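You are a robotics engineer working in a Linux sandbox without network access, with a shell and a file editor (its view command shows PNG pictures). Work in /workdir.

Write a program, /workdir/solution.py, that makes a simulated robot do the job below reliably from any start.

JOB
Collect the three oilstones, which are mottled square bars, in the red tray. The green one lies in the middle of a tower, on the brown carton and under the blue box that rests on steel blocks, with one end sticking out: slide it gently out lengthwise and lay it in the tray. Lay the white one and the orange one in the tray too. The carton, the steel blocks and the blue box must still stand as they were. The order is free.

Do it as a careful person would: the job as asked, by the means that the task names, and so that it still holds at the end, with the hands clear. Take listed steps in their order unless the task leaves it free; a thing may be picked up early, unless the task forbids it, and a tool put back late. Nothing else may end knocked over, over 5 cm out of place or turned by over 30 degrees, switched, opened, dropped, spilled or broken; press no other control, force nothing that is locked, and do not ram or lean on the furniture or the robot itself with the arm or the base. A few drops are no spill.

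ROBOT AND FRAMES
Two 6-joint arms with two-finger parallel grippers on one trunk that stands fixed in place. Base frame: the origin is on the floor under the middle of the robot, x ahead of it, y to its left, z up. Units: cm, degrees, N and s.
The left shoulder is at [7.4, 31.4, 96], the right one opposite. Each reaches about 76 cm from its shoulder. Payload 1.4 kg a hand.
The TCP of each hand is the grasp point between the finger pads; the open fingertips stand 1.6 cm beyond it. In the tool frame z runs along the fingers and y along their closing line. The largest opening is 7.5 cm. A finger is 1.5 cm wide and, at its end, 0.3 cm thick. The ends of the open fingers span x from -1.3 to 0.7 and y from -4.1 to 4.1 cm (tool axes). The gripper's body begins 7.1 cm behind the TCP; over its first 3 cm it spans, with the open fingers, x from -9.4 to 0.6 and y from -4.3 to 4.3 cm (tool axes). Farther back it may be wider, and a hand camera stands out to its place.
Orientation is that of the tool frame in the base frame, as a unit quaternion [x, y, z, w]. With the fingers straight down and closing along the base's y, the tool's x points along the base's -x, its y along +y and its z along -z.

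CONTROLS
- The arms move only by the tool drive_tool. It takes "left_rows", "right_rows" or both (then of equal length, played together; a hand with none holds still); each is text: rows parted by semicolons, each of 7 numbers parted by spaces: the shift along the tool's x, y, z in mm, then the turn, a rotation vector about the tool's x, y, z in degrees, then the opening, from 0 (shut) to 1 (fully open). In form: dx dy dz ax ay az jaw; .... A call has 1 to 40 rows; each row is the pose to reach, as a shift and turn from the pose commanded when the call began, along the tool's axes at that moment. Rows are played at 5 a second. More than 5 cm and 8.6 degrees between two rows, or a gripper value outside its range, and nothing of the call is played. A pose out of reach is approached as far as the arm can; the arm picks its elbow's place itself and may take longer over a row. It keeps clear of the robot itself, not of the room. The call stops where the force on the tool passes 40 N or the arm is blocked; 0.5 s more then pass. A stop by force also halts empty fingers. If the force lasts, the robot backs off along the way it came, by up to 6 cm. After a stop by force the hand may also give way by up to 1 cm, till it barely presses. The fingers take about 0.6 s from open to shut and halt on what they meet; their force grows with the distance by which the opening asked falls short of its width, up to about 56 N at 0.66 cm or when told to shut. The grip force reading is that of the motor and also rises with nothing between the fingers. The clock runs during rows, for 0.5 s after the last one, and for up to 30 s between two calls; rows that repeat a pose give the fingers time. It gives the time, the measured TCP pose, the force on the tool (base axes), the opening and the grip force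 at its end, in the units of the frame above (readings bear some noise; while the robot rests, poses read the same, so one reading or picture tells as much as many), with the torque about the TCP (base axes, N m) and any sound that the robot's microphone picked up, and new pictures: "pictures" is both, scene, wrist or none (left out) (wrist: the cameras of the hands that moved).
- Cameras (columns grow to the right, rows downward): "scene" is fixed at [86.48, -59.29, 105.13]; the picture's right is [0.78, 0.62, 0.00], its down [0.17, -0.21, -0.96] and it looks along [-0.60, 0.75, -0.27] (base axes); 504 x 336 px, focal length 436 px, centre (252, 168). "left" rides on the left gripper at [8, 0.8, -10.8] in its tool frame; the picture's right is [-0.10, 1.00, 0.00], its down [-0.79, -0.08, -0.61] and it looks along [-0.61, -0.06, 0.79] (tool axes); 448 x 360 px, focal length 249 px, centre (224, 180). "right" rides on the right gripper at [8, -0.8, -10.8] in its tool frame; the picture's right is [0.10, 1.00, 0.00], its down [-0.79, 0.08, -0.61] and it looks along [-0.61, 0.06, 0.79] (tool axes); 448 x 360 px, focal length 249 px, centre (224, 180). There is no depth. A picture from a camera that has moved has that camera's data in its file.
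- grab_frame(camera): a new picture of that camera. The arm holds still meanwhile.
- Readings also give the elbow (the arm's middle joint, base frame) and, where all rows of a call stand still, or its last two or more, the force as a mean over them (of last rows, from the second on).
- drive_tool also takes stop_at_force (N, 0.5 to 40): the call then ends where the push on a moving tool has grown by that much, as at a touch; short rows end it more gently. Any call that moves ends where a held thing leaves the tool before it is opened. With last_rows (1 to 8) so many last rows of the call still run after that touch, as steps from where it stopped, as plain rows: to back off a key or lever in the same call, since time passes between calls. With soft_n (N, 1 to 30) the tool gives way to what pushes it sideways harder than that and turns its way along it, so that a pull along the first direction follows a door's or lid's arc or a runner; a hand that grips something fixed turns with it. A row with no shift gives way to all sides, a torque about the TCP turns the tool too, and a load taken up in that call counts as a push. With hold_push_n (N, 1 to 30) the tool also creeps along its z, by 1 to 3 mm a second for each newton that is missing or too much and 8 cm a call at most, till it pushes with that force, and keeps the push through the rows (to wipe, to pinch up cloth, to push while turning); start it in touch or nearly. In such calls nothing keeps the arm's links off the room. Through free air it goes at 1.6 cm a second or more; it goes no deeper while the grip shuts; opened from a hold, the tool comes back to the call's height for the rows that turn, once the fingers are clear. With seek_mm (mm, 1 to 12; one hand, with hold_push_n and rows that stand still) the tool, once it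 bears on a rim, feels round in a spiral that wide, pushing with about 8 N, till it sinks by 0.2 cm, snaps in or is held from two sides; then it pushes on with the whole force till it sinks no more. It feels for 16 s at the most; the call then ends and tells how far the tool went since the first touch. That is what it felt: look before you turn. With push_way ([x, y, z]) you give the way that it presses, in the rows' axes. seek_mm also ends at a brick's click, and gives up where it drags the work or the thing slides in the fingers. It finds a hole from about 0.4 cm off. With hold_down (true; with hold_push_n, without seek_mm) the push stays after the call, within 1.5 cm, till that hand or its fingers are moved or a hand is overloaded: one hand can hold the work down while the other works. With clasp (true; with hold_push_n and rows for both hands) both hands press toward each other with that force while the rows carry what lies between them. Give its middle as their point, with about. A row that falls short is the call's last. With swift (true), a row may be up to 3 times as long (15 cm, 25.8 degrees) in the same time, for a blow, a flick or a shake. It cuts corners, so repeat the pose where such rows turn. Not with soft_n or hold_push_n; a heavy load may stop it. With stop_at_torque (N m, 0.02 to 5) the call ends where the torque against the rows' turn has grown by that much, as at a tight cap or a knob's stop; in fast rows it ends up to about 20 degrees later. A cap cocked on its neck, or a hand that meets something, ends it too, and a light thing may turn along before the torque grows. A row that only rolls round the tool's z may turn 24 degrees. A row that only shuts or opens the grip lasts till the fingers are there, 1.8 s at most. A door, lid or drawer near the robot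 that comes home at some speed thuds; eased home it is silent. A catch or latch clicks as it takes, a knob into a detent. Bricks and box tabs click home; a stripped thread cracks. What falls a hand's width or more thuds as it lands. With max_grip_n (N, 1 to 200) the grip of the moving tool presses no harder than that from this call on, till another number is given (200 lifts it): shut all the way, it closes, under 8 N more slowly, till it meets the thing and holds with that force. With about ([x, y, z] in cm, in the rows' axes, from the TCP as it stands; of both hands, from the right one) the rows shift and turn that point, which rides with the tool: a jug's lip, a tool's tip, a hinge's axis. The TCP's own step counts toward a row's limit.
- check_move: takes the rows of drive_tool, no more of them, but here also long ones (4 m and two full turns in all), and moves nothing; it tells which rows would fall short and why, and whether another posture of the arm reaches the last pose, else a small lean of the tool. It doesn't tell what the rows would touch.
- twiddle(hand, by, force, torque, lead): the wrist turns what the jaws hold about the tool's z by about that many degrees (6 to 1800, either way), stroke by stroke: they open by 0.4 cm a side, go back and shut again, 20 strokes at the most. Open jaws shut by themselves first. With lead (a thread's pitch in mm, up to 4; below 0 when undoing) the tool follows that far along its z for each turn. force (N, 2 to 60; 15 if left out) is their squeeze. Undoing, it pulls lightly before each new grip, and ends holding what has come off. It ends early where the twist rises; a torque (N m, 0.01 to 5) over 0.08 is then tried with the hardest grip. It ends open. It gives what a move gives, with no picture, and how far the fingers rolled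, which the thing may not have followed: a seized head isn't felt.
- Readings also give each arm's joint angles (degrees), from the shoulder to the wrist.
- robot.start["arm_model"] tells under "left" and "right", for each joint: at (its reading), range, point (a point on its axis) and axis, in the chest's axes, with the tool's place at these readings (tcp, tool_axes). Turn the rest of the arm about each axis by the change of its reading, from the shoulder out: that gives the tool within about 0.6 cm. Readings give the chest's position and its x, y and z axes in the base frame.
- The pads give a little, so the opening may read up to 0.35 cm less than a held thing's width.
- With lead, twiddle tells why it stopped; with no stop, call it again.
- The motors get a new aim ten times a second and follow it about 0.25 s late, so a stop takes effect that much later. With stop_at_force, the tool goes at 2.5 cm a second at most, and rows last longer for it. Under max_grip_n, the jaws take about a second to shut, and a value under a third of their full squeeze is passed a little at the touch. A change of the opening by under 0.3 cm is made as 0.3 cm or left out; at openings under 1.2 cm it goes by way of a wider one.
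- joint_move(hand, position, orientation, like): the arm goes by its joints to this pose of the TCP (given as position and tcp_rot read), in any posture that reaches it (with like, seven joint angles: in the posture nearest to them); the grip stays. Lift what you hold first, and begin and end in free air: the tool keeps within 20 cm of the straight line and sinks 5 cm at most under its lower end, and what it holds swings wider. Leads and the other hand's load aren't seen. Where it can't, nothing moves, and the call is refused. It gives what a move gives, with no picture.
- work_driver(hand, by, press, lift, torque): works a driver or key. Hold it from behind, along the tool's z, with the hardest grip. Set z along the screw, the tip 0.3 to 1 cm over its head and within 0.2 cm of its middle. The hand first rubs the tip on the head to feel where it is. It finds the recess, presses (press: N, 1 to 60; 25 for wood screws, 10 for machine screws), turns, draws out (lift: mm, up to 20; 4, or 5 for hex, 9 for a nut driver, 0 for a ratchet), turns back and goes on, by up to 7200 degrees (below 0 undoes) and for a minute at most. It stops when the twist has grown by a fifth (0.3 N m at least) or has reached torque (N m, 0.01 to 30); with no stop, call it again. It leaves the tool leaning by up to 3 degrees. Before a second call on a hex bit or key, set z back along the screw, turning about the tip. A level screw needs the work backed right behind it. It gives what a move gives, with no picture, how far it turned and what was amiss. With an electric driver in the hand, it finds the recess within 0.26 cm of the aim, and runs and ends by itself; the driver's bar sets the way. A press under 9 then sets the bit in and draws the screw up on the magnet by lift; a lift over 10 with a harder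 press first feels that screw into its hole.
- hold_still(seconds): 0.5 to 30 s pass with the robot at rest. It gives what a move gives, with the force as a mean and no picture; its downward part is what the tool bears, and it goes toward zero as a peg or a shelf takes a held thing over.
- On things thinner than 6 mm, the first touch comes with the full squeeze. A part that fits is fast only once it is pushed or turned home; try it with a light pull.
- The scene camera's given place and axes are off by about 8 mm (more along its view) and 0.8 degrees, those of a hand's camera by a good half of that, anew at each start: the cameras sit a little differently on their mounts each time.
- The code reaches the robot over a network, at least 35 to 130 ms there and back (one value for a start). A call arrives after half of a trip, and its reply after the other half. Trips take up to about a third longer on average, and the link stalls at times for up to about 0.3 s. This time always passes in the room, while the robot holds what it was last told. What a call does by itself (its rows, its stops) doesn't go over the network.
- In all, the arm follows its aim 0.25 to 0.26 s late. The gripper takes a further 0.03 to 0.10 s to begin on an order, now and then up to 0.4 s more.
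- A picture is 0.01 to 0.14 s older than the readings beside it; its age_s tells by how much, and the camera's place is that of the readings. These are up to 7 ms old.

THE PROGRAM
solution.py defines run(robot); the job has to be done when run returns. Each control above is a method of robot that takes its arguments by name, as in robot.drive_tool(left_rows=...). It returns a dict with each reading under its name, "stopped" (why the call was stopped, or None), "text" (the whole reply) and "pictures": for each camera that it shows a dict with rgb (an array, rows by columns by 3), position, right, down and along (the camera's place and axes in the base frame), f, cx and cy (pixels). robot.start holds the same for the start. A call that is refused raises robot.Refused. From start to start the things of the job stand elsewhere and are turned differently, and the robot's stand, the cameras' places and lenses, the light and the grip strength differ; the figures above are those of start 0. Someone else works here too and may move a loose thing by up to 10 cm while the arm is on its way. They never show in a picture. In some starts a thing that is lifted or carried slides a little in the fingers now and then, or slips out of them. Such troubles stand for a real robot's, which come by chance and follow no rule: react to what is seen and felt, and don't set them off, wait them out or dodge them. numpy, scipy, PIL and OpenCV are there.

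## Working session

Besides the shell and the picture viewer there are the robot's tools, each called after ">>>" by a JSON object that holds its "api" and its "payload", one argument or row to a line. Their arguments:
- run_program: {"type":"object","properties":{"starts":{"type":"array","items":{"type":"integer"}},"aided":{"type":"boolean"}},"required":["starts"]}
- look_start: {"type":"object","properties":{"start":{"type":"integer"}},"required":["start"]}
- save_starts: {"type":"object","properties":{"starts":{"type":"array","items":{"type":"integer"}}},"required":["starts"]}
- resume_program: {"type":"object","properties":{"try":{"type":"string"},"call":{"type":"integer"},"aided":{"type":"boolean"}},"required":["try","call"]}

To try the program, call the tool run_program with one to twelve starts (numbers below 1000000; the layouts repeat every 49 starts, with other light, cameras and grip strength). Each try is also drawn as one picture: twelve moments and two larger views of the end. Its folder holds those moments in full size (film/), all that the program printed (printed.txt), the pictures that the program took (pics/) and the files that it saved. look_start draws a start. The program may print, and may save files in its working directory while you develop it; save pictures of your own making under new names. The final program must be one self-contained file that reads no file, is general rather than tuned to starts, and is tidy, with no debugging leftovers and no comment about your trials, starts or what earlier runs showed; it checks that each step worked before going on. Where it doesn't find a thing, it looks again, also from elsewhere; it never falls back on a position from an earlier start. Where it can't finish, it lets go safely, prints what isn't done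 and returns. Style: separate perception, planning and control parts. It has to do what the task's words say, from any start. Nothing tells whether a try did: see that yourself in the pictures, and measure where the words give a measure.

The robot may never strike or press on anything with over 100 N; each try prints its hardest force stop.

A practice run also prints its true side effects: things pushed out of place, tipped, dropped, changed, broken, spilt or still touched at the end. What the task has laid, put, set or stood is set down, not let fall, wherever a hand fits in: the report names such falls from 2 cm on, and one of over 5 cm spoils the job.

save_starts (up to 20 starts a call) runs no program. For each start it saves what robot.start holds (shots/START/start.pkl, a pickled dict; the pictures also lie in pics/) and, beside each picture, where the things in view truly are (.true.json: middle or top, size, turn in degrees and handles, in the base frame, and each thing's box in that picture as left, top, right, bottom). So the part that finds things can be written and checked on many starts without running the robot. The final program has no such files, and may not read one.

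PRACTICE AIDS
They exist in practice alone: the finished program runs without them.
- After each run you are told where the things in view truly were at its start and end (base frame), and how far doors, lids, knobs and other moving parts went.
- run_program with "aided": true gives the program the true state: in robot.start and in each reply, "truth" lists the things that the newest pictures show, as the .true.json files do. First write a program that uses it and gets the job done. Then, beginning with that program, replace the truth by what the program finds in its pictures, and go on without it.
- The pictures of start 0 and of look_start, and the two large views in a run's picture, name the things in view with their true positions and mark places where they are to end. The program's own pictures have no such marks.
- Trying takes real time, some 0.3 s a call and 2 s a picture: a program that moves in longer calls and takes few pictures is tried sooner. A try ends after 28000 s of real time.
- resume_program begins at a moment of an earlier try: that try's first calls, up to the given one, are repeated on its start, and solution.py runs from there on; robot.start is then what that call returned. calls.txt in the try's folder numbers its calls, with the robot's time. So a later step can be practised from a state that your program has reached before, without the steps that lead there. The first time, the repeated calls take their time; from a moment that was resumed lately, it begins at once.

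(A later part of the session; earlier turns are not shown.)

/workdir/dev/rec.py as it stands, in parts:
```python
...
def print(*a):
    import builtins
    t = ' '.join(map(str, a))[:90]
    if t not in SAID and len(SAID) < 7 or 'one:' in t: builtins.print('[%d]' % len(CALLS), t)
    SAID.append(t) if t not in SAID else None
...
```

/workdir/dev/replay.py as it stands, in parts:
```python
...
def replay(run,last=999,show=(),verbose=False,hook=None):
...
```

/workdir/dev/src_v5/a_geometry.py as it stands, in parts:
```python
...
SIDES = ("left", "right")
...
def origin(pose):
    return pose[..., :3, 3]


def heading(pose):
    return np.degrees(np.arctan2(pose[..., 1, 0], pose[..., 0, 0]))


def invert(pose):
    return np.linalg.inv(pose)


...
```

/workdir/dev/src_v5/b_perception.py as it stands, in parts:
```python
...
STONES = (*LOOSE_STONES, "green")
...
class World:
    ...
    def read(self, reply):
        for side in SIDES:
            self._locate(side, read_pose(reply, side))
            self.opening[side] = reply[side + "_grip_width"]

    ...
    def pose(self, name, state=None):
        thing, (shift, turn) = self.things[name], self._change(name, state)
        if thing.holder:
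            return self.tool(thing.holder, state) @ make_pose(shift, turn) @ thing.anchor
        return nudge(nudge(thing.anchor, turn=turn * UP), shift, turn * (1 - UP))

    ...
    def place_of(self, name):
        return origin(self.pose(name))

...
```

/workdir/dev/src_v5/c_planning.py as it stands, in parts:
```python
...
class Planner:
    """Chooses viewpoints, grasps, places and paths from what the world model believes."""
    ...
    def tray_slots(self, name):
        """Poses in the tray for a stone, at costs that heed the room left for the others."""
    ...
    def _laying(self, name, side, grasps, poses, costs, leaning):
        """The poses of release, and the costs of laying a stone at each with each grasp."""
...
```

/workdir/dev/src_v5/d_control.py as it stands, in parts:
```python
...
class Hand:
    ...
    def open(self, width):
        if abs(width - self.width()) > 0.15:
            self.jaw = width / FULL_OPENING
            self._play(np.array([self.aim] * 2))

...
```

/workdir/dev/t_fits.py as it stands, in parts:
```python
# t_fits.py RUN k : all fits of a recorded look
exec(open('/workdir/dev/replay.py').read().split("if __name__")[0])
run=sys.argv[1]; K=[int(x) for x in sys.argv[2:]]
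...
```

```bash
cd /workdir && cat src/c_planning.py
```

```text
# ==============================================================================
# Planning
# ==============================================================================

# A finger in slices along the tool's z: z, the x of its slanted edge, and its thickness
# at that edge and at its flat side.
FINGER_SLICES = ((1.5, -0.8, 0.3, 0.3), (0.7, -1.5, 0.3, 0.4), (-0.3, -2.3, 0.3, 0.55),
                 (-1.3, -3.1, 0.3, 0.8), (-2.3, -4.0, 0.4, 1.2), (-3.4, -5.0, 0.6, 1.65),
                 (-4.6, -6.9, 1.0, 2.1), (-5.9, -9.4, 2.0, 2.3))
FINGER_FLAT = 0.65
# Balls (x, y, z, radius) that stand for the gripper's rail, its body and its camera.
BODY_BALLS = np.vstack([grid((-8.1, -5.8, -3.4, -1.1), (-3, 0, 3), (-8.5,), (1.7,)),
                        grid((0,), (-3.8, 3.8), (-7.6, -9.4), (0.6,)),
                        grid((-4.4,), (0,), (-11, -14.5, -18), (3.4,)),
                        [[8.7, 0, -11.7, 2.0], [5.5, 0, -11.5, 1.5], [2.5, 0, -11.5, 1.5]]])
ARM_RADIUS = 4.2
ROBOT_BEAM = (make_pose([2, 0, 80]), np.array([14.0, 50.0, 11.0]))
SHOULDER_HALF = np.array([5.0, 5.0, 12.0])
UNSURVEYED = (make_pose([60, 0, BENCH_Z]), np.array([35, 60, TOWER_HEIGHT]))
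PARKED = {"left": (24, 45, 99), "right": (24, -45, 99)}
GAZE = unit(np.array([-0.34, 0.0, 0.94]))   # where a hand camera sees best, in tool axes
FLIPS = spin(UP, (0, 180))

TIP_GAP = 0.5           # of the fingertips above what the stone lies on
OPENINGS = (FULL_OPENING, 5.6, 4.4)     # with which the fingers may come up to a stone
RELEASE_OPENING = 3.3
APPROACH = (7, 3, 0)    # distances from a grasp at which the hand stops to look
LIFT = 5.5              # of a carried stone above its place
STONE_OFFSET = 6.1      # of the green stone's middle from that of the steel blocks, lengthwise
PULL = 9.4              # the least by which the green stone is drawn out
DRIFT = 1.6             # the most by which it then comes toward the robot, where reach runs out
EDGE_MARGIN = 2.0       # of a waiting stone's middle from the end of what is surely bench
MIN_SLACK, MIN_ROOM, PATH_ROOM = 0.45, 0.2, 2.6
REGRASP_COST = 5.0
FAIR_PLAN, FAIR_PLACE = 17, 11          # costs under which no regrasp on the bench is considered
CRAMPED = 16                            # the cost of laying from which on room is made first

# How a stone is taken: the pose that it will have between the pads, relative to how it lies,
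# the tool's pose relative to that, and the direction from which the hand comes.
Pick = namedtuple("Pick", "side offset grasp opening back")
Place = namedtuple("Place", "pose in_tray")    # a pose in the tray's frame or in the room


@lru_cache
def hand_balls(opening):
    """Balls that stand for a hand; they grow with the doubt far from the fingertips."""
    finger = []
    for z, edge, thin, thick in FINGER_SLICES:
        count = round((FINGER_FLAT - edge) / (1.1 + 0.4 * thick)) + 1
        ends = [[x, (opening + t) / 2, z, 0.55 * t]
                for x, t in ((FINGER_FLAT - 0.55 * thick, thick), (edge + 0.5 * thin, thin))]
        finger.append(np.linspace(*ends, count))
        if thick > 1:
            finger.append([[FINGER_FLAT - 0.4, opening / 2 + thick - 0.3, z, 0.4]])
    balls = np.vstack([*finger, np.vstack(finger) * [1, -1, 1, 1], BODY_BALLS])
    balls[:, 3] += 0.04 * np.maximum(np.hypot(balls[:, 0], balls[:, 2]) - 3, 0)
    return balls


def stone_outline(heights):
    half = STONE_WIDTH / 2
    return grid(np.linspace(-0.5, 0.5, 9) * STONE_LENGTH, (-half, half), heights)


@lru_cache
def grasp_family(in_tower):
    """Poses of the tool on a stone, in its frame; where along it the pads bear; and costs."""
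    rows = [grid((-4, -2, 0, 2, 4), (-26, -14, 0, 12, 24, 33, 39, 44)),
            grid((3, 5.2), (39, 44, 49)), grid((-5.15,), (-26, -18, -10, 0))]
    if in_tower:
        rows.append(grid((-4.9, -5.2, -5.4, -5.6, -5.8), (-22, -17, -13, -10, -7, -4, -1, 3)))
    along, tilt = np.vstack(rows).T
    turned, balls = spin(Y, tilt) @ spin(X, 180), hand_balls(STONE_WIDTH)
    lowest = (carry(turned, balls[:, :3])[..., 2] - balls[:, 3]).min(-1)
    grasps = nudge(turned, np.c_[along, 0 * along, TIP_GAP - STONE_WIDTH / 2 - lowest])
    pad = grid(np.arange(-2.95, FINGER_FLAT, 0.1), (0,), np.arange(-1.3, 1.6, 0.1))
    pad = carry(grasps, pad[pad[:, 0] > 0.8 * pad[:, 2] - 2.0])
    touching = box_distance(pad, np.array(SIZES["stone"]) / 2) < 0
    middle = (pad[..., 0] * touching).sum(-1) / touching.sum(-1)
    area = 0.01 * touching.sum(-1)
    cost = 0.15 * np.abs(middle) + 4 / np.maximum(area - 1, 0.01) + (tilt / 38) ** 2
    return grasps, middle, cost


def skews(in_tower, standing, pivots):
    """How closing pads may turn a stone into line with them, round each pivot; with costs."""
    if in_tower:
        rolls, turns = (0, -8, 8, -82, 82, -90, 90), (0,)
    elif standing:
        rolls, turns = np.arange(0, 360, 18), (0,)
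    else:
        rolls, turns = (0, -11, 11, -20, 20), (0, -16, 16, -30, 30, -42, 42)
    roll, turn, flip = grid(rolls, turns, (0, 180)).T[..., None]
    size = np.abs(roll[..., None])
    if in_tower:
        shifts = np.where(size > 45, 0.35 * UP, 0.25 * Y)
    else:
        shifts = np.zeros(3) if standing else 0.035 * size * UP
    centres = make_pose(np.outer(pivots, X))
    offsets = spin(UP, flip) @ centres @ spin(UP, turn) @ spin(X, roll) @ invert(centres)
    both_bear = np.abs(pivots) + STONE_WIDTH / 2 * np.tan(np.radians(np.abs(turn))) < 5.6
    costs = 0.16 * np.abs((roll + 45) % 90 - 45) + 0.08 * np.abs(turn)
    return nudge(offsets, shifts), np.where(both_bear, costs, np.inf)


def leans(leaning):
    """Poses (and their costs) in which a stone may be let go, relative to lying flat."""
    ways = np.vstack([grid((0, -12, 12, -25, 25), (0,), (0,)), grid((0,), (-9, 9), (0,)),
                      grid((0, -15, 15), (0,), (0.9,))])[:None if leaning else 1]
    poses = make_pose(turn=ways * (1 - UP))
    lowest = carry(poses, CORNERS * np.array(SIZES["stone"]) / 2)[..., 2].min(-1)
    poses = nudge(poses, np.outer(ways[:, 2] - lowest - STONE_WIDTH / 2, UP))
    return (FLIPS[:, None] @ poses).reshape(-1, 4, 4), np.tile(np.abs(ways) @ [0.14, 0.35, 3], 2)


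def reach_cost(slack):
    return 2.5 / (np.abs(slack) + 0.3)


def straight(start, end, step=2.5, turn=5.5):
    """The path on which the tool shifts and turns evenly."""
    change = gap(start, end)
    count = int(max(np.divide(span(change), (step, turn)))) + 1
    return nudge(start, *np.split(np.outer(np.arange(1, count + 1) / count, change), 2, -1))


def swung(arm, start, end):
    """The path on which all joints turn evenly."""
    first, last = arm.inverse(start)[0], arm.inverse(end)[0]
    fine = arm.forward(np.linspace(first, last, 13))
    lengths, angles = span(gap(fine[:-1], fine[1:]))
    count = int(12 * max(lengths.max() / 2.5, angles.max() / 5.5)) + 1
    return arm.forward(np.linspace(first, last, count + 1)[1:])


def facing_down(bearing, outward=0, sideways=0, roll=0):
    """A tool pose with the fingers down and the camera toward the robot, then tilted and rolled."""
    return spin(UP, bearing) @ spin(Y, 180 - outward) @ spin(X, sideways) @ spin(UP, roll)


class Planner:
    """Chooses viewpoints, grasps, places and paths from what the world model believes."""

    def __init__(self, world):
        self.world = world
        self.grasps, _, self.grasp_costs = grasp_family(False)
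        self.random = np.random.default_rng(1)
        self.eyes = []      # the places and directions of the views so far

    # ---- reach and room

    def _obstacles(self):
        boxes = [ROBOT_BEAM] if self.world.things["carton"].known else [ROBOT_BEAM, UNSURVEYED]
        boxes += [(make_pose(arm.base), SHOULDER_HALF) for arm in self.world.arms.values()]
        for name, thing in self.world.things.items():
            if thing.known and not thing.holder:
                pose = self.world.pose(name)
                boxes += [(pose @ make_pose(middle), half) for middle, half in thing.solids()]
        return boxes

    def _clearance(self, points, radii):
        """Distances (up to 5) of sets of balls from the things, and from the bench."""
        room = np.full(points.shape[:-1], 5.0)
        for pose, half in self._obstacles():
            bounds = np.abs(pose[:3, :3]) @ half + 5 + radii[:, None]
            near = (np.abs(points - origin(pose)) < bounds).all(-1)
            distance = box_distance(carry(invert(pose), points[near]), half)
            room[near] = np.minimum(room[near], distance - np.broadcast_to(radii, near.shape)[near])
        return room.min(-1), (points[..., 2] - radii).min(-1) - self.world.bench_height()

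    def _room(self, side, tools, opening, load=None):
        """Clearance of an arm, with a stone if that is given in the tool's frame."""
        arm, balls = self.world.arms[side], hand_balls(opening)
        if load is not None:
            corners = carry(load, stone_outline((-STONE_WIDTH / 2, STONE_WIDTH / 2)))
            balls = np.vstack([balls, np.c_[corners, np.zeros(len(corners))]])
        _, elbow, link = arm.chain(arm.inverse(tools)[0])
        wrist = carry(link, np.array([[0, 0, 0], [arm.LINK, 0, 0], [arm.LINK, 0, 4]]))
        fore = wrist[..., :1, :] + (elbow[..., None, :] - wrist[..., :1, :]) * [[0.25], [0.5]]
        points = np.concatenate([carry(tools, balls[:, :3]), wrist, fore], -2)
        return self._clearance(points, np.r_[balls[:, 3], np.full(5, ARM_RADIUS)])

    def _rate(self, side, tools, opening, shifts):
        """The cost of working at each tool pose and, shifted in the room, round it."""
        costs = np.full(tools.shape[:-2], np.inf)
        good = self.world.slack(side, tools) > MIN_SLACK
        shifts = np.broadcast_to(shifts, good.shape + shifts.shape[-2:])
        poses = nudge(tools[good][:, None], shifts[good])
        slack = self.world.slack(side, poses).min(-1)
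        room, height = self._room(side, poses[slack > MIN_SLACK], opening)
        good[good] = slack > MIN_SLACK
        room = np.where(height.min(-1) > 0.1, room.min(-1), 0)
        total = reach_cost(slack[slack > MIN_SLACK]) + 1 / np.clip(room, MIN_ROOM, 2)
        costs[good] = np.where(room > MIN_ROOM, total, np.inf)
        return costs

    # ---- paths and viewpoints

    def _astray(self, points):
        """Whether a carried stone's way leads off the known bench farther than its ends do."""
        way = points[:, :2]
        bounds = np.vstack([*self.world.bench_area(), way[0], way[-1]])
        return ((way < bounds.min(0) - 2) | (way > bounds.max(0) + 2)).any()

    def _shortfall(self, side, path, load):
        """By how much a path lacks room; near its ends it needs no more than they have."""
        jerk = np.abs(np.diff(self.world.arms[side].inverse(path)[0], axis=0)).max()
        if self.world.slack(side, path[1:]).min() < 0.1 or jerk > 14:
            return np.inf
        room = np.minimum(*self._room(side, path, self.world.opening[side], load))
        if room.min() < min(room[0], room[-1], 1.3) - 0.3:
            return np.inf
        lengths, angles = span(gap(path[:-1], path[1:]))
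        gone = np.r_[0, np.cumsum(np.maximum(lengths, 0.15 * angles))]
        needed = np.minimum(room[0] + 0.4 * gone, room[-1] + 0.4 * (gone[-1] - gone)) - 0.3
        astray = load is not None and self._astray(origin(path @ load))
        return (np.minimum(needed, PATH_ROOM) - room).max() + 0.6 * astray

    def _paths(self, side, start, goal):
        """Paths between two poses, the most direct first."""
        arm = self.world.arms[side]
        yield straight(start, goal)
        yield swung(arm, start, goal)
        for rise in (3, 7, 12):
            up, over = nudge(start, rise * UP), nudge(goal, rise * UP)
            if self.world.slack(side, np.array([up, over])).min() > MIN_SLACK:
                yield np.vstack([straight(start, up), swung(arm, up, over), straight(over, goal)])
        first, last = arm.inverse(start)[0], arm.inverse(goal)[0]
        shares, scatter = self.random.random((2, 400, 1))
        vias = first + (last - first) * shares + self.random.normal(size=(400, 6)) * 35 * scatter
        detours = np.linalg.norm(vias - first, axis=1) + np.linalg.norm(vias - last, axis=1)
        vias = arm.forward(vias[np.argsort(detours)])
        for via in vias[self.world.slack(side, vias) > MIN_SLACK]:
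            yield np.vstack([swung(arm, start, via), swung(arm, via, goal)])

    def route(self, side, goal):
        """A clear path from the hand to a pose, as direct as can be, or None."""
        start, load = self.world.tool(side), self.world.load(side)
        best, lowest = None, np.inf
        for number, path in enumerate(self._paths(side, start, goal)):
            shortfall = self._shortfall(side, np.vstack([start[None], path]), load)
            if shortfall < lowest - 0.1:
                best, lowest = path, shortfall
            if lowest < 0.05 + number / 200:
                break
        return best

    def _bearing(self, side, point):
        x, y, _ = point - self.world.arms[side].base
        return np.degrees(np.arctan2(y, x))

    def parked(self, side):
        return nudge(facing_down(self._bearing(side, PARKED[side])), PARKED[side])

    def viewpoint(self, side, target):
        """A pose well above the things from which a hand's camera sees a point, from a new side."""
        world, count = self.world, 800
        angles = self.random.uniform(-1, 1, (4, count)) * [[25], [45], [30], [100]]
        turned = facing_down(*(angles + [[self._bearing(side, target)], [20], [0], [0]]))
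        gaze = turned[:, :3, :3] @ GAZE
        distance = self.random.uniform(24, 55, count)
        eyes = target - gaze * distance[:, None]
        tools = nudge(turned, eyes - turned[:, :3, :3] @ origin(MOUNTS[side]))
        room, height = self._room(side, tools, FULL_OPENING)
        good = (world.slack(side, tools) > 2) & (room > 4) & (height > TOWER_HEIGHT + 1.5)
        if not good.any():
            return None
        costs = distance / 25 + 3 * gaze[:, 2]
        for eye, direction in self.eyes:
            apart = np.linalg.norm(eyes - eye, axis=1) / 12
            costs += np.exp(-apart - np.linalg.norm(gaze - direction, axis=1))
        for name in ("box", "carton"):
            if world.things[name].known:
                back, half = invert(world.pose(name)), world.things[name].half
                costs += 3 * box_hides(carry(back, eyes), carry(back, target[None]), half)
        best = np.where(good, costs, np.inf).argmin()
        self.eyes.append((eyes[best], gaze[best]))
        return tools[best]

    # ---- where a stone may be laid

    def _stone_room(self, name, poses):
        """The clearance of a stone at each of these poses from the other things."""
        outline = stone_outline((0,))
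        with self.world.without(name):
            return self._clearance(carry(poses, outline), np.zeros(len(outline)))[0]

    def _crowding(self, name, poses, costs, others):
        """How much a stone at each pose in the tray spoils the places for one or two others."""
        tools = poses[:, None] @ FLIPS[:, None, None] @ self.grasps
        slack = np.maximum(*(self.world.slack(side, tools).max(0) for side in SIDES))
        reach = np.where(slack > MIN_SLACK, self.grasp_costs + reach_cost(slack), 12).min(1)
        between = carry(invert(poses)[:, None] @ poses, stone_outline((0,))[::2] * X)
        apart = box_distance(between, self.world.things[name].half).min(-1) - STONE_WIDTH / 2
        apart = np.minimum(apart, apart.T)
        fits = np.where(apart > 0.7, np.exp(-2.5 / np.maximum(apart, 0.7)), 0)
        choices = fits * np.exp(-costs - reach)
        left = choices.sum(1) if others == 1 else (choices @ fits * choices).sum(1)
        return np.log((left.max() + 1e-20) / (left + 1e-20))

    def tray_slots(self, name):
        """Poses in the tray for a stone, at costs that heed the room left for the others."""
        half = self.world.things["tray"].half
        x, y, turn = grid(np.arange(-7, 7.1, 1), np.arange(-5, 5.1, 1), np.arange(-90, 90, 15)).T
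        z = np.full_like(x, TRAY_FLOOR - half[2] + STONE_WIDTH / 2)
        local = make_pose(np.c_[x, y, z], np.outer(turn, UP))
        extent = np.abs(carry(local, stone_outline((0,)))[..., :2])
        poses = self.world.pose("tray") @ local[(extent < half[:2] - TRAY_WALL).all((1, 2))]
        room = self._stone_room(name, poses)
        poses, costs = poses[room > 0.4], 1.2 / np.minimum(room[room > 0.4], 2.5)
        others = sum(not self.world.in_tray(other) for other in STONES if other != name)
        if others and len(poses):
            costs = costs + self._crowding(name, poses, costs, others)
        keep = np.argsort(costs)[:200]
        return poses[keep], costs[keep]

    def bench_spots(self, name):
        """Poses on the free bench where a stone can wait for another grasp."""
        low, high = self.world.bench_area()
        points = self.random.uniform(low, high, (3000, 2))
        inside = (np.minimum(points - low, high - points) > EDGE_MARGIN).all(1)
        points = points[inside & (np.linalg.norm(points - [6, 0], axis=1) < 66)]
        points = np.c_[points, np.full(len(points), self.world.bench_height() + STONE_WIDTH / 2)]
        poses = make_pose(points, np.outer(self.random.uniform(-90, 90, len(points)), UP))
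        room = self._stone_room(name, poses)
        return poses[room > 1.5][:300], 2 / room[room > 1.5][:300]

    def _laying(self, name, side, grasps, poses, costs, leaning):
        """The poses of release, and the costs of laying a stone at each with each grasp."""
        tilts, tilt_costs = leans(leaning)
        poses = (poses[:, None] @ tilts).reshape(-1, 4, 4)
        with self.world.without(name):
            tools = poses[:, None] @ grasps
            rates = self._rate(side, tools, RELEASE_OPENING, np.outer((0, LIFT), UP))
        return poses, rates + np.add.outer(costs, tilt_costs).reshape(-1, 1)

    def _tray_costs(self, name, side, slots):
        """For each grasp, the least cost of laying a stone flat in the tray with it."""
        laying = self._laying(name, side, self.grasps, *slots, False)[1]
        return laying.min(0, initial=np.inf) + self.grasp_costs

    def _onward(self, name, spots, slots):
        """The cost of taking a stone from each spot on the bench into the tray."""
        totals = np.full(len(spots), 30.0)
        for side in SIDES:
            costs = self._tray_costs(name, side, slots)
            useful = np.argsort(costs)[:20]
            with self.world.without(name):
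                tools = spots[:, None] @ FLIPS[:, None, None] @ self.grasps[useful]
                rates = self._rate(side, tools, OPENINGS[1], np.outer((0, LIFT), UP)).min(0)
            totals = np.minimum(totals, (rates + costs[useful]).min(1))
        return totals + REGRASP_COST

    def _goals(self, name):
        """Where a stone may go next, with costs: into the tray, or else onto the bench."""
        slots = self.tray_slots(name)
        yield slots, True
        spots, costs = self.bench_spots(name)
        yield (spots, costs + self._onward(name, spots, slots)), False

    def in_the_way(self, name):
        """The stones in the tray, the most askew first, if they leave this one no fair place."""
        slots, tray = self.tray_slots(name), heading(self.world.pose("tray"))
        if any(self._tray_costs(name, side, slots).min() < CRAMPED for side in SIDES):
            return []
        askew = {other: abs((heading(self.world.pose(other)) - tray + 45) % 90 - 45)
                 for other in STONES if other != name and self.world.in_tray(other)}
        return sorted(askew, key=askew.get, reverse=True)

    # ---- taking a stone

    def way_off(self, name):
        """The direction in which a stone comes free."""
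        return -self.world.pose("box")[:3, 0] if self.world.in_tower(name) else UP

    def _closes_freely(self, name, side, tools, opening):
        """At which tool poses the closing fingers meet nothing but the stone."""
        with self.world.without(name):
            return np.all([self._room(side, tools, width)[0] > 0
                           for width in np.linspace(opening, STONE_WIDTH, 5)[1:]], 0)

    def _takings(self, name, side):
        """The grasps with which a hand can take a stone, each with its cost."""
        stone, in_tower, way = self.world.pose(name), self.world.in_tower(name), self.way_off(name)
        grasps, pivots, grasp_costs = grasp_family(in_tower)
        standing = self.world.slope(name) > STEEP
        offsets, skew_costs = skews(in_tower, standing, pivots)
        if not in_tower and not standing:
            swept = self._stone_room(name, stone @ offsets)
            skew_costs[2:] += np.where(swept[2:] > 0.8, 0, np.inf)
        tools = stone @ offsets @ grasps
        onward = np.outer((0, LIFT), UP)
        if in_tower:
            onward = np.outer((0, PULL / 2, PULL), way) - np.outer((0, 0, DRIFT), X)
        backs = [unit(share * way - (1 - share) * tools[..., :3, 2]) for share in (0, 0.5, 1)]
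        costs = np.zeros((len(OPENINGS), len(backs)) + tools.shape[:2])
        for k, opening in enumerate(OPENINGS):
            costs[k] = self._rate(side, tools, opening, onward) + 2 / (opening - STONE_WIDTH - 0.5)
            good = np.isfinite(costs[k, 0])
            good[good] = self._closes_freely(name, side, tools[good], opening)
            costs[k][:, ~good] = np.inf
            for m, back in enumerate(backs):
                shifts = back[good][:, None] * np.array([1.5, *APPROACH[:-1]])[:, None]
                costs[k, m][good] += 0.4 * self._rate(side, tools[good], opening, shifts) + 0.5 * m
        costs += skew_costs + grasp_costs
        for number, grasp in enumerate(grasps):
            k, m, skew = np.unravel_index(costs[..., number].argmin(), costs.shape[:3])
            if np.isfinite(costs[k, m, skew, number]):
                pick = Pick(side, offsets[skew, number], grasp, OPENINGS[k], backs[m][skew, number])
                yield costs[k, m, skew, number], pick

    def pick(self, name, unrest=0.0):
        """How best to take a stone so that it gets into the tray, or None.

        With unrest, chance is added to the costs, so that a plan that failed gives way."""
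        takings = {side: list(self._takings(name, side)) for side in SIDES}
        best, lowest = None, np.inf
        for goals, _ in self._goals(name):
            for side, options in takings.items():
                if options and len(goals[0]):
                    grasps = np.array([pick.grasp for _, pick in options])
                    costs = self._laying(name, side, grasps, *goals, len(options) < 12)[1].min(0)
                    costs += [cost + unrest * self.random.random() for cost, _ in options]
                    if costs.min() < lowest:
                        best, lowest = options[costs.argmin()][1], costs.min()
            if lowest < FAIR_PLAN:
                break
        return best

    def slide(self, name):
        """Poses of the green stone on its way out, clear of the blocks and just off the carton."""
        world = self.world
        way, stone, side = self.way_off(name), world.pose(name), world.things[name].holder
        middle = (world.place_of("near steel") + world.place_of("far steel")) / 2
        middle[2] = world.place_of("carton")[2] + (SIZES["carton"][2] + STONE_WIDTH) / 2 + 0.3
        along = way * np.sign(way @ stone[:3, 0])
        across = unit(stone[:3, 1] - along * (along @ stone[:3, 1]))
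        line = axes_pose(middle + STONE_OFFSET * way, along, across, np.cross(along, across))
        pulls = np.array([1, 2, 3, 4.5, 6, 7.7, PULL, PULL + 1.3, PULL + 2.6])
        poses = nudge(line, np.outer(pulls, way))
        slack = world.slack(side, poses @ invert(world.load(side)))
        drifts = np.clip(1 - slack, 0, np.interp(pulls, (PULL / 2, PULL), (0, DRIFT)))
        ahead = pulls > (origin(stone) - origin(line)) @ way + 0.4
        return nudge(poses, np.outer(-drifts, X))[ahead & ((pulls <= PULL) | (slack > 1.5))]

    # ---- laying it down

    def places(self, name, unrest=0.0, regrasp=False):
        """Where to let go of a held stone, the best places first; for a regrasp, on the bench."""
        side = self.world.things[name].holder
        grasp, options = invert(self.world.load(side))[None], []
        for goals, in_tray in self._goals(name):
            poses, costs = self._laying(name, side, grasp, *goals, True)
            poses = invert(self.world.pose("tray")) @ poses if in_tray else poses
            costs += unrest * self.random.random(costs.shape) + 50 * (regrasp and in_tray)
            options += [(cost, Place(pose, in_tray))
                        for pose, (cost,) in zip(poses, costs) if cost < np.inf]
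            options.sort(key=lambda option: option[0])
            if options and options[0][0] < FAIR_PLACE:
                break
        return [place for _, place in options[:8]]

    def tool_over(self, name, place, height):
        """The tool's pose with the held stone at some height over its place."""
        pose = self.world.pose("tray") @ place.pose if place.in_tray else place.pose
        return nudge(pose @ invert(self.world.load(self.world.things[name].holder)), height * UP)

    def still_good(self, name, place, over):
        """Whether a place can still be used after a new look from the tool pose over it."""
        side, final = self.world.things[name].holder, self.tool_over(name, place, 0)
        distance, angle = span(gap(over, nudge(final, LIFT * UP)))
        room = self._room(side, final, STONE_WIDTH, self.world.load(side))[0]
        return distance < 2.2 and angle < 14 and room > 0 and self.world.slack(side, final) > 0.15

    def depth_below(self, name):
        """How far the held stone can be lowered before it or the hand meets something."""
        side, depths = self.world.things[name].holder, np.arange(0, 30, 0.25)
        tools = nudge(self.world.tool(side), np.outer(-depths, UP))
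        room = np.minimum(*self._room(side, tools, STONE_WIDTH, self.world.load(side)))
        return depths[(room < 0.1).argmax()]
```

```bash
cd /workdir && dev/n 021_start26 0 256 170 | grep -E "PICK|PLACES|SETBACK|SHUT"; grep -E "^ *26|^ *30 |^ *22" /tmp/plan.txt | head
```

```text
16: PICK first loose L s5.2 t49 r20 o6 cost 0.0
27: SETBACK the left hand was stopped: stopped in row 2 (left hand): the held thing left the tool; the commanded pose is now the measured one
28: SHUT 2.45
31: PLACES first loose (True, ([ -2. , 4. , 0.55, 0. , 0. , 180. ])) cost 0.0
43: PICK second loose R s5.2 t49 g30 cost 0.0
58: SHUT 2.45
62: PLACES second loose (True, ([ -1. , -1. , 0.55, -0. , -0. , 180. ])) cost 0.0
74: PICK second loose R s5.2 t44 o4 cost 0.0
85: SHUT 2.45
87: PLACES second loose (True, ([ -1. , -1. , 0.55, 0. , -0. , 180. ])) cost 0.0
100: PICK first loose R s5.2 t49 o4 cost 0.0
114: SHUT 2.45
116: PLACES first loose (True, ([ -2. , 4. , 0.55, 0. , 0. , 180. ])) cost 0.0
126: PICK first loose R s5.2 t49 r-11 o4 cost 0.0
135: SETBACK the right hand was stopped: stopped in row 1 (right hand): the held thing left the tool; the commanded pose is now the measured one
136: SHUT 2.45
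138: PLACES first loose (True, ([ -1. , 4. , 0.55, 0. , 0. , 180. ])) cost 0.0
152: PICK second loose R s5.2 t49 o4 cost 0.0
168: SHUT 2.45
170: PLACES second loose (True, ([ -2. , 0. , 0.55, 0. , 0. , 180. ])) cost 0.0
183: PICK green L s-5.4 t-7 r-90 cost 0.0
199: SHUT 2.45
212: PLACES green (False, ([51.98, 6.88, 72.22, 0. , 0. , 39.89])) cost 0.0
227: PICK green R s5.2 t39 cost 0.0
242: SHUT 2.45
244: PLACES green (True, ([ -1. , -4. , 0.78, -0. , -18.82, 179.01])) cost 0.0
22 ok  10s f:L s5.2 t49>T 8 | s:R s5.2 t49>T 9 | g:L s-5.4 t-7 r-90>(48,21) 7 | g:R s5.2 t49>T 7
26 ok  10s f:L s5.2 t49 r20 o6>T 8 | s:R s4.0 t44 g30>T 8 | g:L s-5.4 t-4 r-90>(48,11) 8 | g:R s5.2 t44>T 8
30 ok  11s f:R s3.0 t49>T 8 | s:R s3.0 t49>T 7 | g:L s-5.4 t-7 r-90>(48,11) 6 | g:R s2.0 t39>T 6
```

```bash
cd /workdir && cat dev/replay.py | head -80; ls dev
```

```text
# replay.py [-v] RUN[:last look][@k,k..] : runs the present perception over a recorded run
exec(open('/workdir/dev/pt.py').read())
import os
ALIAS={'white':STONES[0],'orange':STONES[1]}
def replay(run,last=999,show=(),verbose=False,hook=None):
    start,CALLS,SNAPS,EVENTS=pickle.load(open('/workdir/runs/%s/log.pkl'%run,'rb')); w=World(start); ims=[]; rows=[]; al=lambda n:ALIAS.get(n,n); t0=time.time()
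    for ev in EVENTS:
        if ev[0]=='read': w.read(ev[1])
        elif ev[0]=='grip': w.grip(al(ev[1]),ev[2],w.pose(al(ev[1]))@ev[3])
        elif ev[0]=='release': w.release(al(ev[1]))
        elif ev[0]=='loosen': w.loosen(al(ev[1]))
        elif ev[0]=='forget': w.forget(al(ev[1]))
        elif ev[0]=='look':
            k=ev[1]
            if k>last: break
            c,snap,cam,sought,a,kw=SNAPS[k]; d=CALLS[c-1][2]['pictures'][cam]; T=CALLS[c-1][2].get('truth'); pic=w.picture(cam,d); LOG.clear()
            sought=[al(n) for n in sought]; tumbled=bool(a and a[0])
            if w.held() and not tumbled: sought=[n for n in sought if n!='tray' or cam=='scene']
            if k<12 and run<'012': sought+=[n for n in STONES[:2] if not w.things[n].known and cam!='scene']
            ref=lambda: w.camera('scene') if cam=='scene' else w.tool(cam)
            before={n:invert(ref())@w.pose(n) for n in w.things}; was={n:t.known for n,t in w.things.items()}; RES.clear()
            f=w.observe(pic,sought,tumbled); txt=[]
            for n,(fit,ok) in RES.items():
                m='box' if n=='carton' else n; dd=span(gap(before[m],invert(ref())@w.pose(m))); e=terr(w,m,T) if T else np.zeros(4)
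                rows.append(dict(run=run,k=k,name=n,held=bool(w.things[n].holder),ok=ok,was=was[n],sought=n in sought or (n=='carton' and 'green' in sought and 'green' in w.tower),d=dd,e=e,cam=cam,**{x:getattr(fit,x) for x in ('match','contrast','seen','surprise','penalty')}))
                if ok: txt.append('%s%s d%.1f/%.1f e(%.1f %.1f %.1f %.0f)'%(n[0],'*' if w.things[n].holder else '',*dd,*e))
            if verbose or k in show: print(k,cam[0],'; '.join(txt),'|',' '.join(LOG))
            if k in show: ims.append(draw(w,pic,d['rgb'],'%s %d'%(run[4:],k)))
            if hook: hook(w,pic,d,k,T)
    rows[0]['bench']='B%.0f/%.0f'%(np.min(list(w.footholds.values()),0)[0],w.bench_traced)
    return rows,ims,time.time()-t0
RES={}; _find2=Finder._find
def find2(s,names,*a):
    w=s.world; r=_find2(s,names,*a); f=r or max(FITS,key=lambda f:merit(f,w.things[names[0]]),default=None)
    if f: RES[names[0]]=(f,r is not None)
    return r
Finder._find=find2
def summary(rows):
    tag=lambda r:'%s%s%d'%(r['name'][0],'*' if r['held'] else '',r['k']); ok=[r for r in rows if r['ok'] and r['was']]
    return rows[0]['bench']+' n%d su%.1f'%(len(ok),np.mean([r['surprise'] for r in ok]))+' MISS '+' '.join(tag(r) for r in rows if not r['ok'] and r['was'] and r['sought'] and r['seen']>.15)+' (other %d)'%sum(not r['ok'] and r['was'] and not r['sought'] and r['seen']>0.35 for r in rows)+' JUMP '+' '.join(tag(r)+':%.1f/%.0f'%r['d'] for r in ok if r['k']>4 and (r['d'][0]>1.3 or r['d'][1]>5))+' ERR '+' '.join(tag(r) for r in ok if r['k']>4 and (np.linalg.norm(r['e'][:3])>3 or abs(r['e'][3])>5))
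if __name__=='__main__':
    ims=[]; R=[]
    for a in sys.argv[1:]:
        if a=='-v': continue
        a,_,show=a.partition('@'); run,_,last=a.partition(':'); show=[int(x) for x in show.split(',') if x]
        rows,im,t=replay(run,int(last or max(show,default=999)),show,'-v' in sys.argv); ims+=im; R+=rows
        if not show: print(run,'%.0fs'%t,summary(rows)[:420],flush=True)
    if ims: mont(ims,min(4,len(ims)),'/workdir/dev/v.png')
    pickle.dump(R,open('/tmp/rows%s.pkl'%os.environ.get('TAG',''),'wb'))
aims.py
all.sh
cal_scene.pkl
camchk.py
camres.pkl
cat.py
colstat.py
drop.py
e1.py
e2.py
e3.py
e4.py
ed.py
errmodel.py
feas.py
fingerfit.py
fit0.py
holds.py
hyp.py
hyp.sh
hyp2.py
hyp_eval.py
hyp_fit.py
kin0.py
lags.py
lags2.py
lib0.py
look.py
m1.png
m2.png
m3.png
mkcal.py
mont.py
moves.py
n
plan_all.sh
pt.py
rec.py
rel.py
replay.py
skew.py
slides.py
slips.py
src_v1
src_v2
src_v3
src_v4
src_v5
summ.py
t_bench.py
t_dbg.py
t_edge.py
t_feat.py
t_fits.py
t_gmap.py
t_green.py
t_lay.py
t_lean.py
t_map.py
t_meas.py
t_model.py
t_model2.py
t_model3.py
t_model4.py
t_plan.py
t_scene.py
t_seq.py
truth.py
v.png
v2.png
v2.py
v3.py
zoom.py
```

```bash
cd /workdir && cat > dev/t_room.py <<'EOF'
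# t_room.py RUN k.. : costs of laying the next stone (flat / leaning) after these looks
import sys
argv=sys.argv[1:]; sys.argv=sys.argv[:1]
exec(open('/workdir/dev/replay.py').read().split("if __name__")[0])
run=argv[0]; ks=[int(a) for a in argv[1:]]
def hook(w,pic,d,k,T):
    if k in ks:
        p=Planner(w); slots=p.tray_slots('green'); out=[]
        for side in SIDES:
            for lean in (False,True):
                t=time.time(); c=p._laying('green',side,p.grasps,*slots,lean)[1].min(0,initial=np.inf)+p.grasp_costs
                out.append('%s%s %.1f (%.1fs)'%(side[0],'L' if lean else '',c.min(),time.time()-t))
        tr=invert(w.pose('tray'))
        print(k,len(slots[0]),out,[(np.round(origin(tr@w.pose(n))[:2],1),round(float(heading(tr@w.pose(n))))) for n in STONES[:2]], np.round(w.place_of('tray'),1))
replay(run,max(ks),hook=hook)
EOF
OMP_NUM_THREADS=1 OPENBLAS_NUM_THREADS=1 python3 dev/t_room.py 021_start26 20 27 34 41 48
```

```text
20 11 ['l inf (0.0s)', 'lL inf (0.0s)', 'r inf (0.0s)', 'rL 11.5 (0.1s)'] [(array([-1.5,  3.8]), 179), (array([-0.7, -0.6]), -179)] [70.1 -8.3 72.2]
27 11 ['l inf (0.0s)', 'lL inf (0.0s)', 'r inf (0.0s)', 'rL 11.6 (0.1s)'] [(array([-1.5,  3.8]), 179), (array([-0.8, -1.1]), 180)] [70.1 -8.2 72.2]
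34 6 ['l inf (0.0s)', 'lL inf (0.0s)', 'r inf (0.0s)', 'rL 11.6 (0.1s)'] [(array([-1.7,  4.1]), 179), (array([-0.8, -1.1]), 180)] [70.1 -8.2 72.2]
41 6 ['l inf (0.0s)', 'lL inf (0.0s)', 'r inf (0.0s)', 'rL 11.6 (0.0s)'] [(array([-0.8,  4.1]), -180), (array([-0.8, -1.1]), 180)] [70.1 -8.2 72.2]
48 18 ['l inf (0.0s)', 'lL inf (0.0s)', 'r 7.7 (0.0s)', 'rL 7.7 (0.2s)'] [(array([-0.9,  4.1]), -180), (array([-1.9, -0. ]), 180)] [70.1 -8.2 72.2]
```

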